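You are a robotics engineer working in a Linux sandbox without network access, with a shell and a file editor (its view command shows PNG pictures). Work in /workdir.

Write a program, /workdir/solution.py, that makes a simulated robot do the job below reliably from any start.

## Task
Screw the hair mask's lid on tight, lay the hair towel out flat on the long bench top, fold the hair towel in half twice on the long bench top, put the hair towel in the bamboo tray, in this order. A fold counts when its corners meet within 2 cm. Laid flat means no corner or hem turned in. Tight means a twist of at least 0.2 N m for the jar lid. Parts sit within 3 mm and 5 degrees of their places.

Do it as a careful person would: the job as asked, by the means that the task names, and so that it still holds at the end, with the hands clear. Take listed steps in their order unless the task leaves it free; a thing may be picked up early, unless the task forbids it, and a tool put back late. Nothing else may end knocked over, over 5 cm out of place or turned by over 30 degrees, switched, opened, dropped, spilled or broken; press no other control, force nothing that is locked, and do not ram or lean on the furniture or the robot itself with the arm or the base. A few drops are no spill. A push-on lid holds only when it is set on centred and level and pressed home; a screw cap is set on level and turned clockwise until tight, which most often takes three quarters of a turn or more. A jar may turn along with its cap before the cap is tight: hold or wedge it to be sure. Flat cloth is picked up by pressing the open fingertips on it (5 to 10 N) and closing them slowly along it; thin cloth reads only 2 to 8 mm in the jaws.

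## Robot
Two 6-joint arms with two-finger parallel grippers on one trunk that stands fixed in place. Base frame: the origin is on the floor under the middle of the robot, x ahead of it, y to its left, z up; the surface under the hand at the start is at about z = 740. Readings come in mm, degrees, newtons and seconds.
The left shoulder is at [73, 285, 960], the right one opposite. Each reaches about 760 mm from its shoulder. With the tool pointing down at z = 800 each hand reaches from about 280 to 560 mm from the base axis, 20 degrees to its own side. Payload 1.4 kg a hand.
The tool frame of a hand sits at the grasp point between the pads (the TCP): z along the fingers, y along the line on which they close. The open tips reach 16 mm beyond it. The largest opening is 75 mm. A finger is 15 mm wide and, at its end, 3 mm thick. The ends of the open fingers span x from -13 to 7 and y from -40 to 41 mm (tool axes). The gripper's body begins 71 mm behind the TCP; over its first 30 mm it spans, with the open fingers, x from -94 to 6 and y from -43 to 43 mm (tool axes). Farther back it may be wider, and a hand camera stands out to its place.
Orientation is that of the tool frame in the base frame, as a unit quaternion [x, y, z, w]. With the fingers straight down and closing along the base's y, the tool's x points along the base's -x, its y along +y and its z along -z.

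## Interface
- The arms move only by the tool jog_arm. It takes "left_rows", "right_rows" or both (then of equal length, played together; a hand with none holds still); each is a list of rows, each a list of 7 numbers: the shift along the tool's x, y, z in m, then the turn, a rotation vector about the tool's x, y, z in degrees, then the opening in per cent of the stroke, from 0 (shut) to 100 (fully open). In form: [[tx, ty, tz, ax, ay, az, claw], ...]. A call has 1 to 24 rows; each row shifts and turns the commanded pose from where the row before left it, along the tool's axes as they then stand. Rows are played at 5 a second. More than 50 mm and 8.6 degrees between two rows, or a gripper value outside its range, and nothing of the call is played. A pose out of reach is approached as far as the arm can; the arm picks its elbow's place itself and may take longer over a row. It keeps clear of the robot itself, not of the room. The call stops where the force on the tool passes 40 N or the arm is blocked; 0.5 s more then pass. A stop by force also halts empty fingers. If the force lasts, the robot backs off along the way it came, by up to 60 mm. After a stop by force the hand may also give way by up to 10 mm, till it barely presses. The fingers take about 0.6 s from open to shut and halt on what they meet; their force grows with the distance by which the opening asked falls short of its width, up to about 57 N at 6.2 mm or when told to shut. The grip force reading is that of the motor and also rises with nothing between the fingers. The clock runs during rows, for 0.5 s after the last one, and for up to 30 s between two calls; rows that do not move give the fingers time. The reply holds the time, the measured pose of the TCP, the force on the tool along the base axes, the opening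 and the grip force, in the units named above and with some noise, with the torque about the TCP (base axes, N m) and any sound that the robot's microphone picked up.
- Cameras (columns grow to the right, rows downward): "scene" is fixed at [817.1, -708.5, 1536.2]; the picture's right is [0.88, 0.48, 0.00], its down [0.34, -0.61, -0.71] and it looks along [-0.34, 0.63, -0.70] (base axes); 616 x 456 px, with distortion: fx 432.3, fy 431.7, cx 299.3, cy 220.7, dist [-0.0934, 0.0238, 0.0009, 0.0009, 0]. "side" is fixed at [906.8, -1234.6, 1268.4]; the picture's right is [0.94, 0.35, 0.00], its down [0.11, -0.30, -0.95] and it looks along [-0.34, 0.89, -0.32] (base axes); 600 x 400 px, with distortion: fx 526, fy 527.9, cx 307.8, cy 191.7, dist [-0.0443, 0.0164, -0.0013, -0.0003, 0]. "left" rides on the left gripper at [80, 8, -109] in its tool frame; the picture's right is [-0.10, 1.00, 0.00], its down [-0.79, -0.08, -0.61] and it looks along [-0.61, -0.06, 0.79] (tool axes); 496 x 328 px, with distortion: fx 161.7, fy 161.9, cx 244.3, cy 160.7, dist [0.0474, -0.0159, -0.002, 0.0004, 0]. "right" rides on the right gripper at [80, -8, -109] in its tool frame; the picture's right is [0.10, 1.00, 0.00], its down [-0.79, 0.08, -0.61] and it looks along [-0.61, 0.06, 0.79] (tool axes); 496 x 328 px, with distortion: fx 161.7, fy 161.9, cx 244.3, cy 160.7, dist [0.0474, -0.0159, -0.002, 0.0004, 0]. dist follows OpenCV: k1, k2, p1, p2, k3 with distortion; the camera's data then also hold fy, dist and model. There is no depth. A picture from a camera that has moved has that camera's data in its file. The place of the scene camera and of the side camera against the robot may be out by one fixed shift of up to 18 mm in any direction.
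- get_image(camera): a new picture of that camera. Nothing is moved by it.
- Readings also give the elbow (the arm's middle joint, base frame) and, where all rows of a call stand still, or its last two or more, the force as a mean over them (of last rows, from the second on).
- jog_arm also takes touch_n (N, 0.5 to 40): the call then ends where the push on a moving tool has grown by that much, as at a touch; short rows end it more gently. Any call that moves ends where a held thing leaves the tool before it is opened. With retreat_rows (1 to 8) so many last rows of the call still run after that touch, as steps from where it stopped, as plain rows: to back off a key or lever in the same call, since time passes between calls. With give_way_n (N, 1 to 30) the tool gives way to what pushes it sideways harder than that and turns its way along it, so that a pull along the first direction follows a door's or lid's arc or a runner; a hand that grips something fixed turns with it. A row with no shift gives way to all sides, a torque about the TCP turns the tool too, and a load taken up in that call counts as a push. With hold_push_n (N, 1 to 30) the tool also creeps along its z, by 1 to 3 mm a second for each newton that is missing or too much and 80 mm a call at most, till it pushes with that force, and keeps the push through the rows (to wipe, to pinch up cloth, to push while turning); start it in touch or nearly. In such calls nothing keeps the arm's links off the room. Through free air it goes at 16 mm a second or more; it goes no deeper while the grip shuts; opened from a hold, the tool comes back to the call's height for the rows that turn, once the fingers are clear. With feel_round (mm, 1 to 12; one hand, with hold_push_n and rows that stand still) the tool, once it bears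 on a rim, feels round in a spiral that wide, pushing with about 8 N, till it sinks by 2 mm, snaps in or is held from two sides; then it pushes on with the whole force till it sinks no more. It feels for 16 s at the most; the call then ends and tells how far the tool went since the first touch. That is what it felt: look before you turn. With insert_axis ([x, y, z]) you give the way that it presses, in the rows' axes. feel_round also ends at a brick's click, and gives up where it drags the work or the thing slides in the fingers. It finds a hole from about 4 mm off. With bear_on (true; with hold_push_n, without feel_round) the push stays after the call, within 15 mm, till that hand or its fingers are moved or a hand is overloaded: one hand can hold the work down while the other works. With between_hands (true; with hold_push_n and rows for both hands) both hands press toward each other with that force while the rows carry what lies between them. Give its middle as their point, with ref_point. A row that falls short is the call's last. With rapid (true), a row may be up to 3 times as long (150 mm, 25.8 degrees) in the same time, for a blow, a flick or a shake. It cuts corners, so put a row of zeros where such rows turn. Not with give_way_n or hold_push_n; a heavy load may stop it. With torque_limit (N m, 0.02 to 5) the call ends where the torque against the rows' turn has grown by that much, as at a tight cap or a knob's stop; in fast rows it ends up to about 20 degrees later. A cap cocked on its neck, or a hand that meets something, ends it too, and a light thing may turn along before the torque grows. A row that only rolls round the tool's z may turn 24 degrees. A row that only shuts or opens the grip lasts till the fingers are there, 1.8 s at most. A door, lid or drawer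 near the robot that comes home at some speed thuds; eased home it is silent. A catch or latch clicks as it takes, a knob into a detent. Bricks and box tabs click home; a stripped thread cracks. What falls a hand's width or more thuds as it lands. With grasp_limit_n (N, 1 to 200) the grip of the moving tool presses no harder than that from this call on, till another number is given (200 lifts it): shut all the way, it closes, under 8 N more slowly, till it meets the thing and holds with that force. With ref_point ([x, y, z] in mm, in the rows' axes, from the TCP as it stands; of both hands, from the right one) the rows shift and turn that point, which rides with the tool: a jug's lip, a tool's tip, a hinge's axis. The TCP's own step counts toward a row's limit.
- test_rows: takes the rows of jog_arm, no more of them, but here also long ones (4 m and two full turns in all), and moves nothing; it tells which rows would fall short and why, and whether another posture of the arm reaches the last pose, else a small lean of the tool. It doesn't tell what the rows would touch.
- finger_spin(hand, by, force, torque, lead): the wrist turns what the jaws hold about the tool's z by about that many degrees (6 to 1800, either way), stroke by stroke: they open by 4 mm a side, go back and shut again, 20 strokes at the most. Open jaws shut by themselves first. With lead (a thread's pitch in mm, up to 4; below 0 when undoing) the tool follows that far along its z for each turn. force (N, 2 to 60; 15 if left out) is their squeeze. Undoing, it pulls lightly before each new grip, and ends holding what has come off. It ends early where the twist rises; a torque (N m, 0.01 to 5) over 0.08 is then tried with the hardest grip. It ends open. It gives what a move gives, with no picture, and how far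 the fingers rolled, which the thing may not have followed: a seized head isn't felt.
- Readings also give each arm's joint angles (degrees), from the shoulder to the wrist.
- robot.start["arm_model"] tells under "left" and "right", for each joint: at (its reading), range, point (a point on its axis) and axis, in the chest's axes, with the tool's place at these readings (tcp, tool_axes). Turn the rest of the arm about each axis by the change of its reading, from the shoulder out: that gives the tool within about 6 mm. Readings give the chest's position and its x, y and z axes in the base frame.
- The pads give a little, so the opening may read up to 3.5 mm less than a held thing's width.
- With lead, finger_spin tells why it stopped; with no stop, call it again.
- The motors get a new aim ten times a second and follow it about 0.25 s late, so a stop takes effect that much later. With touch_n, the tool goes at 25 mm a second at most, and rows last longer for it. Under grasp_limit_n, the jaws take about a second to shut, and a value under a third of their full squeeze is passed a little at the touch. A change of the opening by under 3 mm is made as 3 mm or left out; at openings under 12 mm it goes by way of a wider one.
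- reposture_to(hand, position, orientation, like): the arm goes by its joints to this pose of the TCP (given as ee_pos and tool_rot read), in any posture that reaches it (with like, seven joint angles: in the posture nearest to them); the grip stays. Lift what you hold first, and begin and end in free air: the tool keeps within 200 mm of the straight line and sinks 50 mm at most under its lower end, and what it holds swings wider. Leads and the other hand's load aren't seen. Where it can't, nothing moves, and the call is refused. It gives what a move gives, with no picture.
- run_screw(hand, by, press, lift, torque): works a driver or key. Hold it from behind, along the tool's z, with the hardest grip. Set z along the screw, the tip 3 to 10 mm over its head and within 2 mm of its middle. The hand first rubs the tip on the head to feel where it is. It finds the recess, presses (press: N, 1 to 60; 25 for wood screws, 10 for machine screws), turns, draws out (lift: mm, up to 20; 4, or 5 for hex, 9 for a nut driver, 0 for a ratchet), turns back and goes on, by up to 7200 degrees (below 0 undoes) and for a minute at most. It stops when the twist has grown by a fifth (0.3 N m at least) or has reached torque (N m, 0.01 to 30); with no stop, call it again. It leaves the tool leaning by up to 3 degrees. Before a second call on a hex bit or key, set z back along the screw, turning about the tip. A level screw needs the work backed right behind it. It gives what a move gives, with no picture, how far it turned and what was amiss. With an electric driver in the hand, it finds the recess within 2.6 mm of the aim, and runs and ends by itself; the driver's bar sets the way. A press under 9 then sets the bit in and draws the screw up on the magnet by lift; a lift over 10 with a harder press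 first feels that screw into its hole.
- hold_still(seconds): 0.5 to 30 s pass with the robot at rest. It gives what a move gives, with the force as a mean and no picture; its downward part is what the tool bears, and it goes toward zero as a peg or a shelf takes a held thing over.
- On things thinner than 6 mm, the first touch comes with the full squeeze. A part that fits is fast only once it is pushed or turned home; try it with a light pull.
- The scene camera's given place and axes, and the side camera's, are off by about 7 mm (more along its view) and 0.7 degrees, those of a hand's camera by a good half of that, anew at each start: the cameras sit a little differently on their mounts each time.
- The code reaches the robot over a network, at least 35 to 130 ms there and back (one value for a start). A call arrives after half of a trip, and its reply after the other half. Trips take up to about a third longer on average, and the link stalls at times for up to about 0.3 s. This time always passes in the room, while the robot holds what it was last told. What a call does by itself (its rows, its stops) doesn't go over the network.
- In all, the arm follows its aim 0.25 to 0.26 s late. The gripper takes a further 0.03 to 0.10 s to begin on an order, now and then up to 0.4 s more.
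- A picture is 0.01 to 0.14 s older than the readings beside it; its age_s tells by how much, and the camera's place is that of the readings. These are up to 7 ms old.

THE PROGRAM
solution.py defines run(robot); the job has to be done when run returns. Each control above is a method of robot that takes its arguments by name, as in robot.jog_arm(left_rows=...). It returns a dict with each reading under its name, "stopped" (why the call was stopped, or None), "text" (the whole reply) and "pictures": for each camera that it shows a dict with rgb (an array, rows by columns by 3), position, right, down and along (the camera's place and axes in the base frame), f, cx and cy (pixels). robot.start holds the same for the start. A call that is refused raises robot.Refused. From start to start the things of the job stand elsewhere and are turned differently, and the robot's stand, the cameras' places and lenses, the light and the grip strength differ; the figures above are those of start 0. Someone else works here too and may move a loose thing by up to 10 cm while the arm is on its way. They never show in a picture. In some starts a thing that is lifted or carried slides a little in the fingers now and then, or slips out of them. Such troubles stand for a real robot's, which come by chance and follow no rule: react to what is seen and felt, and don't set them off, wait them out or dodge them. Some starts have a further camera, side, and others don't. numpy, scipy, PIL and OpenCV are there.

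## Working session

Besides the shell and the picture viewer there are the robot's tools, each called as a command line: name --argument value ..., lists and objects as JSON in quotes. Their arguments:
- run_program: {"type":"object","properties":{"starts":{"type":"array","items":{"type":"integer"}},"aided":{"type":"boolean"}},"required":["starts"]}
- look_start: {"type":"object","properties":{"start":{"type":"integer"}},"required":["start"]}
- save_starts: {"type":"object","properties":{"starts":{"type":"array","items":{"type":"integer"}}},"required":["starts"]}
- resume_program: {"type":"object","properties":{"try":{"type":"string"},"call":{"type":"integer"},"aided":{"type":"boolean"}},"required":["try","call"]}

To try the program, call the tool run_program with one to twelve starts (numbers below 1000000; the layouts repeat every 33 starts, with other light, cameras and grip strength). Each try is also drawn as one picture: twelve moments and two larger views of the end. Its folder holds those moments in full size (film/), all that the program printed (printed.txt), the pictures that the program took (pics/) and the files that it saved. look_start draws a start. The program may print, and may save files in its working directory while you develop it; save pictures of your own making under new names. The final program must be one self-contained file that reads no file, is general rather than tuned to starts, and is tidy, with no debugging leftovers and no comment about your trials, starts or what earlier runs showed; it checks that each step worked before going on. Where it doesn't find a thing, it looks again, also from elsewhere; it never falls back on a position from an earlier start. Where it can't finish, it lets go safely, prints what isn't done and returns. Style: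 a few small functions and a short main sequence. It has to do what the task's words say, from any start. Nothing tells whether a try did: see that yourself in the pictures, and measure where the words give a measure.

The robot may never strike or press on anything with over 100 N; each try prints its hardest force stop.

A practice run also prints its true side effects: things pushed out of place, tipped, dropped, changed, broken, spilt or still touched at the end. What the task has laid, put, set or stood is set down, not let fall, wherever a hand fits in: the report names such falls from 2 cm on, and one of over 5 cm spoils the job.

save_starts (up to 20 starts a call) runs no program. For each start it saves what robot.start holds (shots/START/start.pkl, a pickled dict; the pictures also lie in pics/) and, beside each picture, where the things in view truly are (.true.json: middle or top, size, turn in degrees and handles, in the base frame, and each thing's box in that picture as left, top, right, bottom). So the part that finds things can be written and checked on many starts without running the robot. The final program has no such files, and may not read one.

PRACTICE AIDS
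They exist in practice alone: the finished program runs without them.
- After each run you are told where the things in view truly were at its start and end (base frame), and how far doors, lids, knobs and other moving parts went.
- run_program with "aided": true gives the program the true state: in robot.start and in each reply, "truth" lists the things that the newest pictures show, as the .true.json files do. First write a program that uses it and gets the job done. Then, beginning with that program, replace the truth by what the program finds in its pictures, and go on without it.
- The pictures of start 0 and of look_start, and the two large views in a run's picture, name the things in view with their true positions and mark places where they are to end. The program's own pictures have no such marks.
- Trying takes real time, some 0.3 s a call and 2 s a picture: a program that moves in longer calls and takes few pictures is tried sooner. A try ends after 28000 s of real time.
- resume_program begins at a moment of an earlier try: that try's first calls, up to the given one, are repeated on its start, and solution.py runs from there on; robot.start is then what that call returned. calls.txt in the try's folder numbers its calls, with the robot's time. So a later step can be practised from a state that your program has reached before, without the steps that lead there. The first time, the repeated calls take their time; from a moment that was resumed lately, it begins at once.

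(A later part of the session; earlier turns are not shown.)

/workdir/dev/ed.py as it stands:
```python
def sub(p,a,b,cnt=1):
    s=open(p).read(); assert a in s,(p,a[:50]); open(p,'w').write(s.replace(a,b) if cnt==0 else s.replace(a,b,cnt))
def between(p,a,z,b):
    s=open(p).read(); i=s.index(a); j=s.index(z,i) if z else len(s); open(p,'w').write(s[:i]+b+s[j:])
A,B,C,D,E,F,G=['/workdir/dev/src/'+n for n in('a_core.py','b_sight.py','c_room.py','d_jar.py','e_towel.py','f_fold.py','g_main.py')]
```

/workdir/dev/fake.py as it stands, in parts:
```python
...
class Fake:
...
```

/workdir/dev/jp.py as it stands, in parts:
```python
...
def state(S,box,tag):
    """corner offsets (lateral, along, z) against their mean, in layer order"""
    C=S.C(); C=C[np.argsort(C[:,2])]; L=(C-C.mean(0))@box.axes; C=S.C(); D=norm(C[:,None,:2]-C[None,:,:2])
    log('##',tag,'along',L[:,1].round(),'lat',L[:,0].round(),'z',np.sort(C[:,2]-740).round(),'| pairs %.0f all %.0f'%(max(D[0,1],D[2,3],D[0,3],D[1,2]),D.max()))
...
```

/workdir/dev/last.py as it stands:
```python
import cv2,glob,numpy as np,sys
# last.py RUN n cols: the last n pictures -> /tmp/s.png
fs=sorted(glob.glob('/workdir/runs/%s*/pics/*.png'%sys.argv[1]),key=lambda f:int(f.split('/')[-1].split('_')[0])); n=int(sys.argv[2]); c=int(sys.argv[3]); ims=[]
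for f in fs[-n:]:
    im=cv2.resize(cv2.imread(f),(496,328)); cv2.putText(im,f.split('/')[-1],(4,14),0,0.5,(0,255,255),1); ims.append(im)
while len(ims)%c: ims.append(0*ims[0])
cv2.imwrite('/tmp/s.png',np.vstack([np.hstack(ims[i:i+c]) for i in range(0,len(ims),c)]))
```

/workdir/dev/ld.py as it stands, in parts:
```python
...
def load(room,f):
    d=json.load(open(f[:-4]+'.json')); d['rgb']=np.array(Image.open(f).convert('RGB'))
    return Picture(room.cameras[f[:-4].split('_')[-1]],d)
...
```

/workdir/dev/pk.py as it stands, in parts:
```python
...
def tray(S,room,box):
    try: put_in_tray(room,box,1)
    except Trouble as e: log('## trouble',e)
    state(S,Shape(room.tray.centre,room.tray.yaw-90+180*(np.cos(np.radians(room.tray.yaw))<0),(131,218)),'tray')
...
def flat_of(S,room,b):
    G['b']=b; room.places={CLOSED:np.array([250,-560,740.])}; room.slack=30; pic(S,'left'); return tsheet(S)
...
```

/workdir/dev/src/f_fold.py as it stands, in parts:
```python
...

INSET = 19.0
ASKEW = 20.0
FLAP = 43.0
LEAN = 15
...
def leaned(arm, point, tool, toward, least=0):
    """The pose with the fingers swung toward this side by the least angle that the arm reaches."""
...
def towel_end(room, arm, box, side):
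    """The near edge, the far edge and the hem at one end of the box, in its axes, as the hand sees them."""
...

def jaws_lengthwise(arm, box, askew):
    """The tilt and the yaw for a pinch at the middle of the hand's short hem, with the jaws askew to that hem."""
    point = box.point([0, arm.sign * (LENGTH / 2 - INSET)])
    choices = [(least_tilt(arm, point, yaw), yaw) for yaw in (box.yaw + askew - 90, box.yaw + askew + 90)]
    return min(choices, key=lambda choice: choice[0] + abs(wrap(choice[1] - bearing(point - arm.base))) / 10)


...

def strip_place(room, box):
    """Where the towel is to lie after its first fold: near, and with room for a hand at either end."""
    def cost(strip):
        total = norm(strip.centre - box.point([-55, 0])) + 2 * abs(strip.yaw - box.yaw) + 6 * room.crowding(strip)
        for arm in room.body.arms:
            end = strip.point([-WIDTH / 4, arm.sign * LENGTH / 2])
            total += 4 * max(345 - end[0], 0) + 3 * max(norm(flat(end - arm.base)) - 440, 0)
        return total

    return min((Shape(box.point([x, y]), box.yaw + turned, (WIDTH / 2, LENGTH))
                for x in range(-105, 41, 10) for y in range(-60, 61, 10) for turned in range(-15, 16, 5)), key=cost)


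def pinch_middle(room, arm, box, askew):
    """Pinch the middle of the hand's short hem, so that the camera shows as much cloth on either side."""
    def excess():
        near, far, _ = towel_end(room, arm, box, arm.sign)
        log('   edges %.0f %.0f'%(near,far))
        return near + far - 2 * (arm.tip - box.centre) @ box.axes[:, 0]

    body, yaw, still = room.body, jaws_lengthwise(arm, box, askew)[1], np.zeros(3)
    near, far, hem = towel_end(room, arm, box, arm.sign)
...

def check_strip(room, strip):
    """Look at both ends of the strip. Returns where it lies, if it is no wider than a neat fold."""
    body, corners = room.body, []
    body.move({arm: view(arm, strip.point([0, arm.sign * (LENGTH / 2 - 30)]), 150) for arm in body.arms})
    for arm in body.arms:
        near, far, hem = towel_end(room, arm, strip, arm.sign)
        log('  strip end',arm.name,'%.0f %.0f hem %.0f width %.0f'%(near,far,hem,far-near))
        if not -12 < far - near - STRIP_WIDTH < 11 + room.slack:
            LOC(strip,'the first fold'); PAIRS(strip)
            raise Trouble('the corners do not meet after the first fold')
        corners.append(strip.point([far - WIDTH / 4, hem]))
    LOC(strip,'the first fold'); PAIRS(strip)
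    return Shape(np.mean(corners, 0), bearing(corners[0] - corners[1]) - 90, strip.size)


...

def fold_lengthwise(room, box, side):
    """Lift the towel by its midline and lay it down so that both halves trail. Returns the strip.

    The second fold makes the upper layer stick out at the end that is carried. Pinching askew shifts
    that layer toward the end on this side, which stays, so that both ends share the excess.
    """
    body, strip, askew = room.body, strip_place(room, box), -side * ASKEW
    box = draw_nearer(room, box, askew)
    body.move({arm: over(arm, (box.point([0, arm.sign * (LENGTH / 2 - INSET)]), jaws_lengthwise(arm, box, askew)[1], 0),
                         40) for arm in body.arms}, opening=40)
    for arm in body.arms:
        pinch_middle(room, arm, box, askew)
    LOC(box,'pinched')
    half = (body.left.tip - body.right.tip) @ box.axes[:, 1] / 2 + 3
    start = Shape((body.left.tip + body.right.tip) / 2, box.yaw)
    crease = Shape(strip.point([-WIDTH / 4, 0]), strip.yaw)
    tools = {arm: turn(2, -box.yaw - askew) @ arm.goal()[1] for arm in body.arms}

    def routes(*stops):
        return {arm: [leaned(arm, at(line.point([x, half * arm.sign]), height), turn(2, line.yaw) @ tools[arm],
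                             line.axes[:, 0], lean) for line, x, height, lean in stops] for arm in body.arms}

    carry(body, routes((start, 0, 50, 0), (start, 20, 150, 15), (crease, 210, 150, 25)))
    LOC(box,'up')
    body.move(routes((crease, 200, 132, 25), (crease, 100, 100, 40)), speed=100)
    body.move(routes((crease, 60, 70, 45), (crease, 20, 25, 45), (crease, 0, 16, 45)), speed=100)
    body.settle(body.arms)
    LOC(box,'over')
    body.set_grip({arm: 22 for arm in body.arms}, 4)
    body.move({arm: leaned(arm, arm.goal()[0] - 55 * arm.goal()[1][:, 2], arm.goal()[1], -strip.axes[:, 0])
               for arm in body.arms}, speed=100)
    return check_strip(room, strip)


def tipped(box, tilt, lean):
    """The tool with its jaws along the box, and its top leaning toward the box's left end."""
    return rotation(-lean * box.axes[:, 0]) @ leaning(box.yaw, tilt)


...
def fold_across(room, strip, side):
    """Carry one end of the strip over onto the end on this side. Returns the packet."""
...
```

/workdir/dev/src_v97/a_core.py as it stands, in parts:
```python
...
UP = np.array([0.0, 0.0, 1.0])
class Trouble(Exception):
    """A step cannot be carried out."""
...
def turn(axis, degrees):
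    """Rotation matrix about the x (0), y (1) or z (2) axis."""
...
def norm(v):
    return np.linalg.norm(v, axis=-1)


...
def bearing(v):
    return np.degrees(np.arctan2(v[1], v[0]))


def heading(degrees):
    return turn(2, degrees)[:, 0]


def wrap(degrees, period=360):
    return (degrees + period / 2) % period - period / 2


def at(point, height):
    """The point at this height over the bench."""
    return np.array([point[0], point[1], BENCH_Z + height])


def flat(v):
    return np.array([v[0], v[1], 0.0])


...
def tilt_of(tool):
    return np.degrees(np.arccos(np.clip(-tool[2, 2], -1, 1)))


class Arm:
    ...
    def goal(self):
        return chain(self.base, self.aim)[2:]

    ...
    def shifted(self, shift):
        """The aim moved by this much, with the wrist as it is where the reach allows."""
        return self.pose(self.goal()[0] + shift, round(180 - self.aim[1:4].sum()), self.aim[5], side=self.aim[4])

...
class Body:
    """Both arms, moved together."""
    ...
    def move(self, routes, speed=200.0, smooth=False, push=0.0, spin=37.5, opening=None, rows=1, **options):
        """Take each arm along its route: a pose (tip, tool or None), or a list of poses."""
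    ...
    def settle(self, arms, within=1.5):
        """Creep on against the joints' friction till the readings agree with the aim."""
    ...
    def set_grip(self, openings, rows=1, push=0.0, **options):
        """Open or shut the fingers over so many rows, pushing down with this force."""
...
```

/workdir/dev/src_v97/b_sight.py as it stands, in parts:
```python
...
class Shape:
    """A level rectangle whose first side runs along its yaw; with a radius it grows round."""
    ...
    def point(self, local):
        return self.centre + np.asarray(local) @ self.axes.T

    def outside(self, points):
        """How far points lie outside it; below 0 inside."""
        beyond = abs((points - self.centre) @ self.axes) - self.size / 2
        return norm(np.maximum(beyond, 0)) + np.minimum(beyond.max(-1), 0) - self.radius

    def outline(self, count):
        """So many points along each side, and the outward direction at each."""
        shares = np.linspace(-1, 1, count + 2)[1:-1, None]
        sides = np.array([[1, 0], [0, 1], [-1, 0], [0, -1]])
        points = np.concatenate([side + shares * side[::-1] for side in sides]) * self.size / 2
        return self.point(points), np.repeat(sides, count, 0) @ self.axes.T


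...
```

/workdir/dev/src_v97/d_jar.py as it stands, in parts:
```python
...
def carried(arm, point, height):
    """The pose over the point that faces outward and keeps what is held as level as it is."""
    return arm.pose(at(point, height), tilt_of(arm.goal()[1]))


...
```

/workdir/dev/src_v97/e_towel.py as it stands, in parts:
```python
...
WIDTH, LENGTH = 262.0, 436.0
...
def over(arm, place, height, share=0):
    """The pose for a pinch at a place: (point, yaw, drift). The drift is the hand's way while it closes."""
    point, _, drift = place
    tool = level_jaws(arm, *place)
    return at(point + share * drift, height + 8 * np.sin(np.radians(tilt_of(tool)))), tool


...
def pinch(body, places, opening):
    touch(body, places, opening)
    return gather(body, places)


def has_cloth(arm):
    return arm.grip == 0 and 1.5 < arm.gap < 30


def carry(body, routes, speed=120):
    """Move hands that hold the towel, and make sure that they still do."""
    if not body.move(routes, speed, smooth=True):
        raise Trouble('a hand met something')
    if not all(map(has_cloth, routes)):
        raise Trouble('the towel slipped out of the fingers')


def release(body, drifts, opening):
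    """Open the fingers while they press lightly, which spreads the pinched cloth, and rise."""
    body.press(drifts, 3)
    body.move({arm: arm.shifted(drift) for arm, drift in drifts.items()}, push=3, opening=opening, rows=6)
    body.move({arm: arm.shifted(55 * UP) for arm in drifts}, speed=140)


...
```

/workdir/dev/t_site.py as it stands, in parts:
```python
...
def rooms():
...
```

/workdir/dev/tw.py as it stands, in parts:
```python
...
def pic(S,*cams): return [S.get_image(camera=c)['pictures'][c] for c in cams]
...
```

```bash
cd /workdir; grep -v "sway\|edges" runs/100_start13/log.txt | cut -c1-200 | tail -22; python dev/last.py 100 6 2
```

```text
    before [6] (-131,219,3) (131,214,3) (126,-216,8) (-126,-217,3) top 11.0 tips [  2. 205.  40.  41.] [   1. -204.   52.   41.]
  first left -138 124 hem 213
  touch left miss -2.1
pinch [('left', 4.6, 1)]
  after left skew -7
    tried [18] (-116,222,3) (115,217,3) (126,-216,8) (-129,-215,3) top 17.0 tips [ -6. 201.  -1.   5.] [   2. -204.   52.   41.]
  first right -131 134 hem -217
  touch right miss 1.7
pinch [('right', 5.0, 28)]
  after right skew -2
    tried [28] (-116,221,3) (115,217,3) (112,-220,3) (-113,-215,3) top 19.0 tips [ -6. 201.  -1.   5.] [   2. -205.    7.    5.]
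    pinched [28] (-116,221,3) (115,217,3) (112,-220,3) (-113,-215,3) top 19.0 tips [ -6. 201.  -1.   5.] [   2. -205.    7.    5.]
PINCHED 28 [array([-31.,  76.,  35.,  70.,  -0., -45.]), array([  3.,  75.,  34.,  65., -28., -77.])]
  shear h60 twist 0 | along  -4.4 across 181.0 up   0.0 | along  -1.9 across 187.7 up   0.0 gaps 4.6 4.6
  shear h155 twist 0 | along  -5.7 across   6.9 up   2.0 | along   1.9 across  17.9 up   1.0 gaps 4.6 4.7
  shear h155 twist 20 | along  -3.6 across   6.3 up   1.0 | along   4.5 across  19.6 up   2.0 gaps 4.6 4.6
  shear h155 twist 40 | along  -1.0 across   8.0 up   2.0 | along   8.3 across  16.5 up   2.0 gaps 4.6 4.6
  shear h155 twist 0 | along  -2.6 across   6.6 up   2.0 | along   3.0 across  17.2 up   1.0 gaps 4.5 4.5
  shear h155 twist -20 | along  -2.4 across   5.6 up   2.0 | along   0.6 across  10.4 up   1.0 gaps 4.5 4.5
-40 no reach [ 570.4 -333.2  895. ]
  shear h155 twist 0 | along  -2.4 across   5.6 up   2.0 | along   3.6 across  18.4 up   1.0 gaps 4.5 4.5
```

View /tmp/s.png

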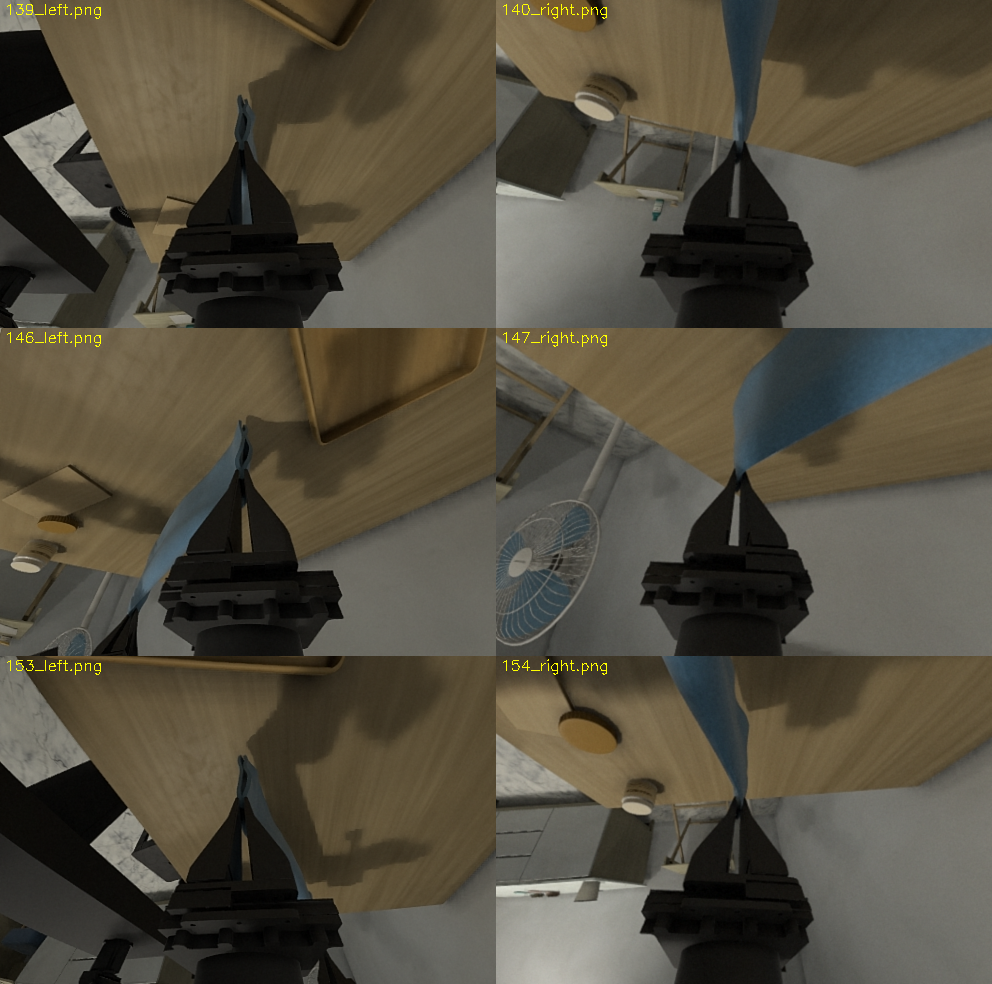

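```bash
cd /workdir; cat >> dev/pk.py <<'EOF'
def fold_over(room,box,side=1,shift=12,jaws=40,edge=7,iny=18,flap=50,high=115,low=20,opening=50,fwd=8,straddled=False):
    b=room.body; S=G['S']; X,Y=box.axes.T; places={}; yaws={}
    for a in b.arms:
        p=box.point([-WIDTH/2+edge+jaws/2,a.sign*(LENGTH/2-iny)])
        yaws[a]=min((box.yaw-90,box.yaw+90),key=lambda y:abs(wrap(y-bearing(p-a.base)))); places[a]=(p,yaws[a],np.zeros(3)); a.grip=jaws
    b.move({a:over(a,places[a],50) for a in b.arms}); LOC(box,'before')
    for a in b.arms:
        near,far,hem=towel_end(room,a,box,a.sign); log('  first',a.name,'%.0f %.0f hem %.0f'%(near,far,hem),yaws[a]-box.yaw)
        places[a]=(box.point([near+edge+jaws/2,hem-a.sign*iny]),yaws[a],np.zeros(3))
    pinch(b,places,jaws); LOC(box,'pinched'); pic(S,'left','right')
    start={a:a.goal() for a in b.arms}
    def way(goal,*st): return {a:[leaned(a,at(goal[a]+x*X+a.sign*2*Y,h),start[a][1],X) for x,h in st] for a in b.arms}
    g={a:start[a][0] for a in b.arms}
    carry(b,way(g,(0,50),(0,high),(25,high-8))); LOC(box,'up')
    for st in [(-45,75)],[(-10,35),(0,low)]:
        ends={a:towel_end(room,a,box,a.sign) for a in b.arms}; log('  dest',*[np.round(e) for e in ends.values()])
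        mid=np.mean([e[2] for e in ends.values()]); half=(start[b.left][0]-start[b.right][0])@Y/2
        g={a:box.point([ends[a][1]-flap,mid+side*shift+a.sign*half]) for a in b.arms}
        carry(b,way(g,*st),80); LOC(box,'on')
    b.settle(b.arms); LOC(box,'over'); pic(S,'left','right'); log('tilts',[round(tilt_of(a.tool)) for a in b.arms])
    b.set_grip({a:opening for a in b.arms},4); LOC(box,'open'); pic(S,'left','right')
    b.move(way(g,(fwd,45),(fwd+15,75)),speed=80); LOC(box,'risen')
    far=np.mean([e[1] for e in ends.values()])
    return check_strip(room,Shape(box.point([far-WIDTH/4,mid]),box.yaw,(WIDTH/2,LENGTH)))
EOF
cat > solution.py <<'EOF'
import sys; sys.path.insert(0,'/workdir/dev')
from pk import *
@guard
def run(S,room,b):
    box=flat_of(S,room,b)
    strip=fold_over(room,box); log('FOLD1',S.n)
EOF
```

```text
(no output)
```

resume_program --try "runs/051_start13" --call 82 --aided true

```text
start 13: the program ran to its end; ended at 172 s after 38 calls; force stops 0; side effects: none; picture: runs/101_start13/film.png
truly, at the start (base frame, mm): hair mask jar middle [363.0, -487.0, 768.0], turned 156.0 degrees; jar lid middle [368.0, -353.0, 753.0], turned -7.0 degrees; hair towel middle [632.0, -355.0, 760.0], its own corners [[559.0, -262.0, 743.0], [686.0, -261.0, 743.0], [757.0, -326.0, 752.0], [597.0, -461.0, 750.0]], 28% lying open; long bench top top [635.0, 135.0, 740.0], turned -90.0 degrees; towel basket top [472.0, 290.0, 745.0], turned -104.0 degrees; jar board middle [343.0, -277.0, 744.0], turned -111.0 degrees; bamboo tray middle [472.0, 290.0, 755.0], turned -104.0 degrees
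truly, at the end (base frame, mm): hair mask jar middle [363.0, -487.0, 768.0], turned 156.0 degrees; jar lid middle [368.0, -354.0, 753.0], turned -7.0 degrees; hair towel middle [563.0, -118.0, 746.0], its own corners [[574.0, 111.0, 751.0], [580.0, 102.0, 743.0], [666.0, -321.0, 743.0], [672.0, -303.0, 749.0]], 52% lying open; long bench top top [635.0, 135.0, 740.0], turned -90.0 degrees; towel basket top [472.0, 290.0, 745.0], turned -104.0 degrees; bamboo tray middle [472.0, 290.0, 755.0], turned -104.0 degrees; jar board middle [343.0, -277.0, 744.0], turned -111.0 degrees
```

```bash
cd /workdir; grep -v "sway\|edges" runs/101_start13/log.txt | cut -c1-200 | tail -22; python dev/last.py 101 12 4
```

```text
    before [6] (-131,219,3) (131,214,3) (126,-216,8) (-126,-217,3) top 11.0 tips [-104.  202.   49.   40.] [-105. -199.   57.   40.]
  first left -142 122 hem 209 -90.0
  first right -129 133 hem -218 -90.0
pinch [('left', 5.0, 0), ('right', 8.5, 1)]
    pinched [16] (-108,211,2) (113,214,3) (109,-221,3) (-123,-211,3) top 18.0 tips [-114.  191.    1.    5.] [-105. -199.    4.    8.]
    up [19] (-82,209,105) (72,213,3) (73,-216,3) (-92,-209,99) top 122.0 tips [-86. 191. 106.   5.] [ -77. -197.  112.    8.]
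  dest [-65.  66. 211.] [ -97.   70. -220.]
    on [22] (-23,218,74) (72,214,3) (73,-216,3) (-37,-200,66) top 91.0 tips [-27. 202.  73.   5.] [ -24. -188.   82.    8.]
  dest [-69.  65. 213.] [ -57.   76. -220.]
    on [25] (12,223,13) (75,213,3) (68,-219,3) (9,-197,14) top 34.0 tips [ 10. 205.  12.   5.] [  29. -185.   25.    8.]
    over [29] (21,221,20) (82,211,3) (64,-219,3) (7,-198,15) top 35.0 tips [ 19. 203.  20.   5.] [  26. -189.   23.    8.]
tilts [3, 12]
    open [32] (2,227,17) (83,211,3) (64,-219,3) (-3,-195,10) top 32.0 tips [ 18. 207.  17.  50.] [  27. -190.   20.   50.]
    risen [35] (79,222,11) (83,212,3) (64,-219,3) (74,-203,9) top 24.0 tips [ 38. 206.  74.  50.] [  47. -189.   80.   50.]
  strip end left -63 70 hem 222 width 133
  strip end right -60 74 hem -215 width 134
    the first fold [38] (74,226,11) (78,216,3) (59,-216,3) (69,-200,9) top 24.0 tips [ -3. 193. 148.  50.] [ -22. -182.  152.   50.]
    PAIRS 01 11 23 19 | 03 425 12 432 | all 442 open 0.52
FOLD1 38
```

View /tmp/s.png

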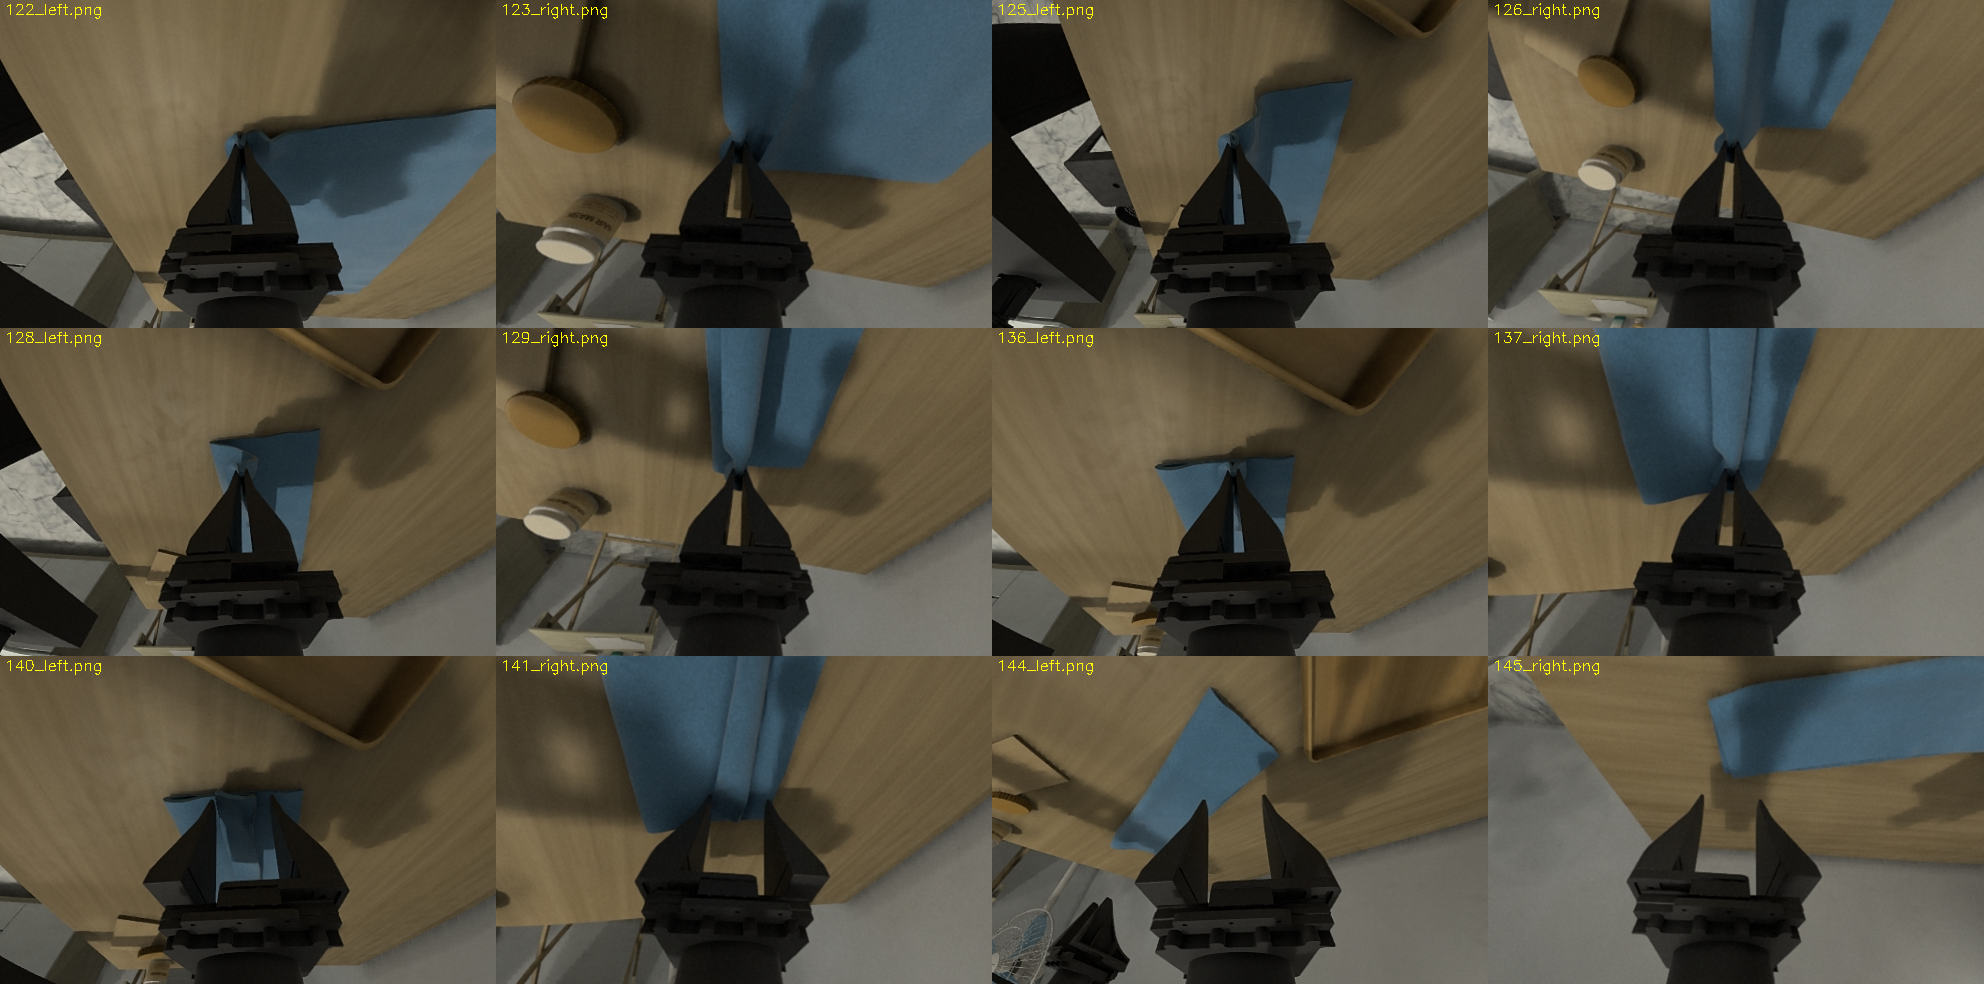

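```bash
cd /workdir/dev; cat t_reach.py; cat src/c_room.py | sed -n '1,130p' | grep -n "def \|crowding" ; sed -n '/def crowding/,/^$/p' src/c_room.py
```

```text
"""reach of the folds and the carry on every layout, on the kinematic stand-in with ideal sight"""
from t_site import *; from fake import Fake; import dv,pickle,traceback
for n in 'log LOC PAIRS PIC TW TRAYERR'.split(): setattr(dv,n,lambda *a:None)
dv.G={}
sites=pickle.load(open('/workdir/dev/cache/sites.pkl','rb'))
st=pickle.load(open('/workdir/shots/13/start.pkl','rb'))
dv.towel_end=lambda room,arm,box,side:(-box.size[0]/2-2,box.size[0]/2,side*box.size[1]/2)
dv.pinch_middle=lambda room,arm,box:(touch(room.body,{arm:(box.point([4,arm.sign*205]),jaws_lengthwise(arm,box)[1],np.zeros(3))},40),room.body.set_grip({arm:0}))
dv.outline=lambda room,p,e:(e,0)
dv.hem_ends=lambda room,hem,side:{a:hem.centre+hem.axes*[side,1]@[-9,191*a.sign] for a in room.body.arms}
want=list(map(int,sys.argv[2:])); dx=float(sys.argv[1])
for k,r in rooms():
    if want and k not in want: continue
    F=Fake(st); F.hold=4; r.body=b=Body(F); r.look=lambda n:None; r.follow_tray=lambda p:None; r.slack=9; r.robot=F
    c,y=sites[k]; box=Shape(c+dx*heading(y),y,(WIDTH,LENGTH)); out=[]; rec=[]
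    play=b.play
    def spy(paths,**o):
        for a,p in paths.items(): rec.extend((a,q) for q,g in p)
        return play(paths,**o)
    b.play=spy
    dv.log=lambda *a: out.append('draw %d'%a[1]) if a[0]=='draw nearer' else out.append('%s t%d D%d'%(a[1][0],a[3],a[5])) if a[0].startswith('  plan') else out.append('bench %s %s'%(a[1].round(),a[2][:6:2])) if a[0].startswith('  bench') else None
    try:
        b.move({a:view(a,box.point([0,170*a.sign]),170) for a in b.arms}); rec.clear()
        s=fold_lengthwise(r,box); out.append('yaw %d'%(s.yaw-box.yaw)); out.append('strip %s tray %.0f board %.0f'%(((s.centre-box.centre)@box.axes).round(),s.outside(r.tray.outline(20)[0]).min(),s.outside(r.board.outline(20)[0]).min()))
        p=fold_across(r,s,1); p=square_up(r,p,1); n=len(rec)
        tw=dv.tray_way
        def t2(*a):
            P,pl=tw(*a); 'turned' in out[-1] or out.append('turned %.0f shift %.0f r0 %.0f x0 %.0f lean %.0f roll %.0f'%(wrap(pl.yaw+90-r.tray.yaw,180),(pl.centre-r.tray.centre)@pl.axes[:,1],norm(flat(P[0][0]-b.left.base)),P[0][0][0],np.degrees(np.arcsin(P[-2][1][:,2]@pl.axes[:,1])),inverse(b.left.base,*P[0])[5])); return P,pl
        dv.tray_way=t2
        try: put_in_tray(r,p,1)
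        finally: dv.tray_way=tw
        out.append('leeway %.1f t %.0f'%(min(a.leeway(q) for a,q in rec),F.t))
    except Trouble as e: out.append('TROUBLE %s in %s'%(e,[f.name for f in traceback.extract_tb(e.__traceback__)][1:3]))
    print(k,*out,flush=True)
14:    def __init__(self, robot):
22:    def look(self, name):
32:    def tour(self, views):
41:    def survey(self):
53:    def take_stock(self, pictures, *states):
72:    def find_towel(self):
82:    def follow_tray(self, picture):
88:    def nearest(self, point):
91:    def is_open(self, points):
94:    def support(self, point, radius):
98:    def clearance(self, points, but=None):
103:    def crowding(self, shape):
108:    def free_spot(self, arm, wish, thing, room=75, least_x=230):
118:def parked(arm):
122:def find_heap(pictures, bench):
    def crowding(self, shape):
        """How far the things on the bench reach into the room that a towel of this shape needs."""
        things = (self.tray.outline(20)[0], 45), (self.board.outline(12)[0], 15), (self.places[CLOSED][None], 90)
        return sum(max(gap - shape.outside(points).min(), 0) for points, gap in things)
```

```bash
cd /workdir/dev; export OMP_NUM_THREADS=1 OPENBLAS_NUM_THREADS=1; cat > t_strip.py <<'EOF'
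from t_site import *; from fake import Fake; import dv,pickle
sites=pickle.load(open('/workdir/dev/cache/sites.pkl','rb'))
st=pickle.load(open('/workdir/shots/13/start.pkl','rb'))
for k,r in rooms():
    r.body=b=Body(Fake(st)); c,y=sites[k]; box=Shape(c+10*heading(y),y,(WIDTH,LENGTH)); s=strip_place(r,box)
    nr=[norm(flat(box.point([-104,a.sign*200])-a.base)) for a in b.arms]
    s0=Shape(box.point([-55,0]),y,(131,436))
    print(k,'site',c[:2].round(),y,'strip',((s.centre-box.centre)@box.axes).round(),s.yaw-y,'near radius',np.round(nr),'plain: tray %.0f board %.0f jar %.0f'%(s0.outside(r.tray.outline(20)[0]).min(),s0.outside(r.board.outline(20)[0]).min(),s0.outside(r.places[CLOSED][None]).min()),'tray',r.tray.centre[:2].round())
EOF
python t_strip.py
```

```text
0 site [492. -77.] 20 strip [-55.  -0.] -10 near radius [353. 412.] plain: tray 72 board 49 jar 285 tray [437. 317.]
1 site [492. -98.] 20 strip [-55.  -0.] -10 near radius [367. 412.] plain: tray 65 board 45 jar 270 tray [435. 290.]
2 site [548. -14.] 15 strip [-65. -20.] 0 near radius [375. 454.] plain: tray 28 board 30 jar 329 tray [484. 337.]
3 site [ 499. -203.] 25 strip [-45.   0.] -10 near radius [451. 456.] plain: tray 69 board 34 jar 269 tray [429. 182.]
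4 site [ 471. -217.] 25 strip [-35.   0.] -15 near radius [446. 433.] plain: tray 85 board 47 jar 238 tray [465. 185.]
5 site [513. -63.] 20 strip [-55.  -0.] -5 near radius [362. 433.] plain: tray 57 board 38 jar 310 tray [438. 315.]
6 site [ 478. -147.] 30 strip [-35. -20.] -15 near radius [399. 442.] plain: tray 93 board 48 jar 291 tray [437. 258.]
7 site [ 506. -147.] 30 strip [-35.  10.] -10 near radius [416. 469.] plain: tray 73 board 32 jar 275 tray [492. 235.]
8 site [ 464. -126.] 15 strip [-45.  -0.] -10 near radius [367. 368.] plain: tray 64 board 49 jar 283 tray [404. 263.]
9 site [ 520. -189.] 20 strip [-35.  -0.] -5 near radius [451. 453.] plain: tray 54 board 6 jar 278 tray [458. 187.]
10 site [408. 315.] -5 strip [-5. -0.] 5 near radius [351. 486.] plain: tray 42 board 11 jar 159 tray [ 97. 501.]
11 site [ 506. -105.] 25 strip [-55.   0.] -10 near radius [382. 446.] plain: tray 108 board 36 jar 291 tray [463. 317.]
12 site [ 527. -147.] 20 strip [-55.  -0.] -5 near radius [426. 452.] plain: tray 94 board 34 jar 268 tray [448. 285.]
13 site [ 534. -133.] 15 strip [-55.  -0.] 0 near radius [424. 438.] plain: tray 85 board 32 jar 266 tray [472. 290.]
14 site [506. -56.] 20 strip [-55.  -0.] -5 near radius [352. 427.] plain: tray 85 board 51 jar 310 tray [465. 351.]
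15 site [499. -98.] 20 strip [-45.   0.] -5 near radius [372. 419.] plain: tray 45 board 52 jar 275 tray [464. 283.]
16 site [ 492. -119.] 25 strip [-45. -10.] -10 near radius [382. 433.] plain: tray 77 board 49 jar 271 tray [448. 279.]
17 site [ 436. -210.] 10 strip [-35.   0.] -10 near radius [413. 341.] plain: tray 61 board 67 jar 206 tray [343. 197.]
18 site [ 422. -266.] 10 strip [-15.  -0.] -10 near radius [451. 353.] plain: tray 66 board 37 jar 171 tray [416. 130.]
19 site [506. -98.] 25 strip [-55.   0.] -10 near radius [377. 446.] plain: tray 95 board 50 jar 295 tray [473. 311.]
20 site [527. -84.] 20 strip [-55.  -0.] 0 near radius [385. 447.] plain: tray 80 board 31 jar 270 tray [514. 314.]
21 site [506. -70.] 25 strip [-55.   0.] -10 near radius [359. 445.] plain: tray 94 board 44 jar 314 tray [419. 342.]
22 site [ 457. -238.] 20 strip [-35.  10.] -15 near radius [451. 409.] plain: tray 85 board 49 jar 231 tray [387. 171.]
23 site [499. -70.] 20 strip [-45.   0.] -5 near radius [354. 419.] plain: tray 75 board 51 jar 295 tray [438. 327.]
24 site [ 492. -147.] 25 strip [-55.   0.] -15 near radius [403. 437.] plain: tray 91 board 41 jar 285 tray [465. 260.]
25 site [ 471. -161.] 20 strip [-55.  -0.] -15 near radius [397. 399.] plain: tray 82 board 49 jar 276 tray [404. 243.]
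26 site [478. -91.] 15 strip [-55.   0.] -10 near radius [354. 379.] plain: tray 105 board 53 jar 255 tray [480. 339.]
27 site [ 443. -196.] 10 strip [-45. -10.] -10 near radius [406. 343.] plain: tray 66 board 49 jar 222 tray [398. 201.]
28 site [ 499. -105.] 15 strip [-55.   0.] -5 near radius [379. 401.] plain: tray 76 board 37 jar 258 tray [416. 309.]
29 site [ 471. -147.] 20 strip [-45.   0.] -15 near radius [387. 397.] plain: tray 57 board 52 jar 272 tray [460. 243.]
30 site [ 485. -189.] 30 strip [-35. -10.] -15 near radius [437. 457.] plain: tray 83 board 45 jar 283 tray [470. 217.]
31 site [506. -63.] 25 strip [-55.   0.] -10 near radius [354. 446.] plain: tray 103 board 47 jar 319 tray [467. 353.]
32 site [ 492. -112.] 20 strip [-55.  -0.] -10 near radius [376. 413.] plain: tray 91 board 46 jar 261 tray [465. 299.]
```

```bash
cd /workdir/dev; cat > _e.py <<'EOF'
from ed import *
sub(F,'''INSET = 19.0
ASKEW = 20.0
''','''STAGGER = 12.0
HEM_FLAP = 52.0
''')
between(F,'def jaws_lengthwise(','def strip_place(','')
between(F,'def pinch_middle(','def check_strip(','''def take_corners(room, box):
    """Pinch both ends of the near hem, with the jaws across that hem."""
    def place(arm, near, hem):
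        point = box.point([near + 27, hem - 18 * arm.sign])
        yaw = min(box.yaw - 90, box.yaw + 90, key=lambda yaw: abs(wrap(yaw - bearing(point - arm.base))))
        return point, yaw, np.zeros(3)

    body, empty = room.body, room.body.arms
    for _ in range(4):
        body.move({arm: over(arm, place(arm, -WIDTH / 2, arm.sign * LENGTH / 2), 50) for arm in empty}, opening=40)
        ends = {arm: towel_end(room, arm, box, arm.sign) for arm in empty}
        log('  first',*[np.round(e) for e in ends.values()]); LOC(box,'before')
        if any(far - near < WIDTH - 16 for near, far, _ in ends.values()):
            raise Trouble('a hem of the towel is turned in')
        pinch(body, {arm: place(arm, near, hem) for arm, (near, _, hem) in ends.items()}, 40)
        empty = [arm for arm in body.arms if not has_cloth(arm)]
        if not empty:
            return
        release(body, {arm: np.zeros(3) for arm in body.arms}, 40)
        empty = body.arms
    raise Trouble('the corners of the towel could not be pinched')


''')
between(F,'def fold_lengthwise(','def tipped(','''def fold_lengthwise(room, box, side):
    """Draw the towel nearer by its near hem and carry that hem over onto the far one. Returns the strip.

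    The second fold makes the upper layer stick out at the end that is carried. So this layer is laid a little
    toward the other end, which is on this side, and both ends come to share the excess.
    """
    body, strip = room.body, strip_place(room, box)
    take_corners(room, box)
    LOC(box,'pinched')
    half = (body.left.tip - body.right.tip) @ box.axes[:, 1] / 2 + 2
    tools = {arm: turn(2, strip.yaw - box.yaw) @ arm.goal()[1] for arm in body.arms}
    marks, middle = {arm: WIDTH / 4 - HEM_FLAP for arm in body.arms}, 0

    def routes(*stops):
        return {arm: [leaned(arm, at(strip.point([marks[arm] + x, middle + half * arm.sign]), height), tools[arm],
                             strip.axes[:, 0]) for x, height in stops] for arm in body.arms}

    body.move({arm: arm.shifted(25 * UP) for arm in body.arms}, speed=100)
    carry(body, routes((-75, 90), (-65, 145), (-55, 105)))
    for stops in [(-35, 70)], [(-12, 38)], [(0, 22)]:
        ends = {arm: towel_end(room, arm, strip, arm.sign) for arm in body.arms}
        log('  dest',*[np.round(e) for e in ends.values()]); LOC(strip,'up')
        marks = {arm: far - HEM_FLAP for arm, (_, far, _) in ends.items()}
        if stops[0][0]:
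            middle = np.mean([hem for _, _, hem in ends.values()]) + side * STAGGER
        carry(body, routes(*stops), 80)
    body.settle(body.arms)
    LOC(strip,'over')
    body.set_grip({arm: 50 for arm in body.arms}, 4)
    body.move(routes((12, 28), (30, 45), (40, 75)), speed=80)
    return check_strip(room, Shape(strip.point([np.mean(list(marks.values())) + HEM_FLAP - WIDTH / 4, middle]),
                                   strip.yaw, strip.size))


''')
EOF
python _e.py
cd ..; cat > solution.py <<'EOF'
import sys; sys.path.insert(0,'/workdir/dev')
from pk import *
@guard
def run(S,room,b):
    strip=fold_lengthwise(room,flat_of(S,room,b),1); log('FOLD1',S.n)
    box=fold_across(room,strip,1); state(S,box,'fold2')
EOF
```

```text
(no output)
```

resume_program --try "runs/051_start13" --call 82 --aided true

```text
start 13: the program ran to its end; ended at 214 s after 61 calls; force stops 0; side effects: none; picture: runs/102_start13/film.png
truly, at the start (base frame, mm): hair mask jar middle [363.0, -487.0, 768.0], turned 156.0 degrees; jar lid middle [368.0, -353.0, 753.0], turned -7.0 degrees; hair towel middle [632.0, -355.0, 760.0], its own corners [[559.0, -262.0, 743.0], [686.0, -261.0, 743.0], [757.0, -326.0, 752.0], [597.0, -461.0, 750.0]], 28% lying open; long bench top top [635.0, 135.0, 740.0], turned -90.0 degrees; towel basket top [472.0, 290.0, 745.0], turned -104.0 degrees; jar board middle [343.0, -277.0, 744.0], turned -111.0 degrees; bamboo tray middle [472.0, 290.0, 755.0], turned -104.0 degrees
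truly, at the end (base frame, mm): hair mask jar middle [363.0, -487.0, 768.0], turned 156.0 degrees; jar lid middle [368.0, -354.0, 753.0], turned -7.0 degrees; hair towel middle [531.0, -33.0, 752.0], its own corners [[565.0, 95.0, 751.0], [563.0, 94.0, 743.0], [562.0, 63.0, 768.0], [575.0, 73.0, 755.0]], 28% lying open; long bench top top [635.0, 135.0, 740.0], turned -90.0 degrees; towel basket top [472.0, 290.0, 745.0], turned -104.0 degrees; bamboo tray middle [472.0, 290.0, 755.0], turned -104.0 degrees; jar board middle [343.0, -277.0, 744.0], turned -111.0 degrees
```

```bash
cd /workdir; grep -v "sway\|edges" runs/102_start13/log.txt | cut -c1-200 | tail -34
```

```text
  first [-142.  122.  209.] [-129.  134. -218.]
    before [8] (-131,219,3) (131,214,3) (126,-216,8) (-126,-217,3) top 11.0 tips [-103.  200.   49.   41.] [-105. -200.   57.   41.]
   STOP 13 stopped in row 7 (left hand): the held thing left the tool; the commanded pose i
pinch [('left', 3.5, 0), ('right', 5.1, 0)]
    pinched [15] (-105,215,1) (119,215,3) (116,-221,3) (-121,-207,3) top 17.0 tips [-113.  189.    1.    4.] [-103. -200.    3.    5.]
  dest [-17. 108. 208.] [ -57.  103. -222.]
    up [19] (-35,216,102) (118,209,3) (101,-223,3) (-59,-204,89) top 115.0 tips [-41. 195. 105.   3.] [ -44. -194.  101.    5.]
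  dest [-23. 108. 211.] [ -27.  104. -222.]
    up [22] (28,219,68) (118,209,3) (101,-223,3) (0,-202,56) top 81.0 tips [ 22. 200.  70.   3.] [  16. -191.   69.    5.]
  dest [-23. 108. 212.] [ -25.  103. -221.]
    up [25] (50,221,36) (118,209,3) (101,-223,3) (23,-202,24) top 49.0 tips [ 45. 201.  38.   3.] [  38. -191.   37.    5.]
    over [30] (61,222,19) (118,209,3) (99,-223,3) (31,-199,14) top 32.0 tips [ 57. 202.  22.   3.] [  49. -190.   20.    5.]
  strip end left -60 76 hem 201 width 136
  strip end right -60 75 hem -228 width 135
    the first fold [35] (81,202,12) (78,204,3) (60,-230,3) (68,-213,9) top 26.0 tips [ -2. 189. 145.  50.] [ -14. -185.  143.   50.]
    PAIRS 01 4 23 18 | 03 415 12 434 | all 434 open 0.52
FOLD1 35
  end right -66 68 hem -216
    touch [42] (71,216,12) (67,218,3) (49,-217,3) (59,-199,9) top 26.0 tips [  17. -203.   10.   60.]
    down [43] (71,216,12) (67,218,3) (49,-217,3) (59,-199,9) top 26.0 tips [  15. -204.    8.   60.]
    straddled [48] (73,203,12) (69,205,3) (39,-207,9) (48,-205,35) top 35.0 tips [  17. -190.   10.    6.]
  plan right tilt 30 drag 0 inside 52
  dest -61 78 hem 214
    up [50] (73,203,12) (69,205,3) (39,22,133) (49,30,150) top 150.0 tips [ 14.  32. 127.   4.]
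  dest -61 80 hem 214
    up [52] (73,203,12) (69,205,3) (56,93,93) (65,101,108) top 108.0 tips [ 29. 102.  87.   4.]
    over [57] (71,211,13) (67,212,3) (59,160,29) (69,175,40) top 49.0 tips [ 32. 169.  21.   4.]
CHECK after the second fold [154.3 238.1] dent 14 at [0.2 3.9] -0.2
    after the second fold [61] (56,112,11) (54,112,3) (46,82,28) (61,88,15) top 42.0 tips [-50. -16. 192.  50.]
    PAIRS 01 2 23 16 | 03 24 12 31 | all 32 open 0.28
## fold2 along [ 13.  14. -10. -17.] lat [-0.  2.  7. -8.] z [ 3. 11. 15. 28.] | pairs 31 all 32
```

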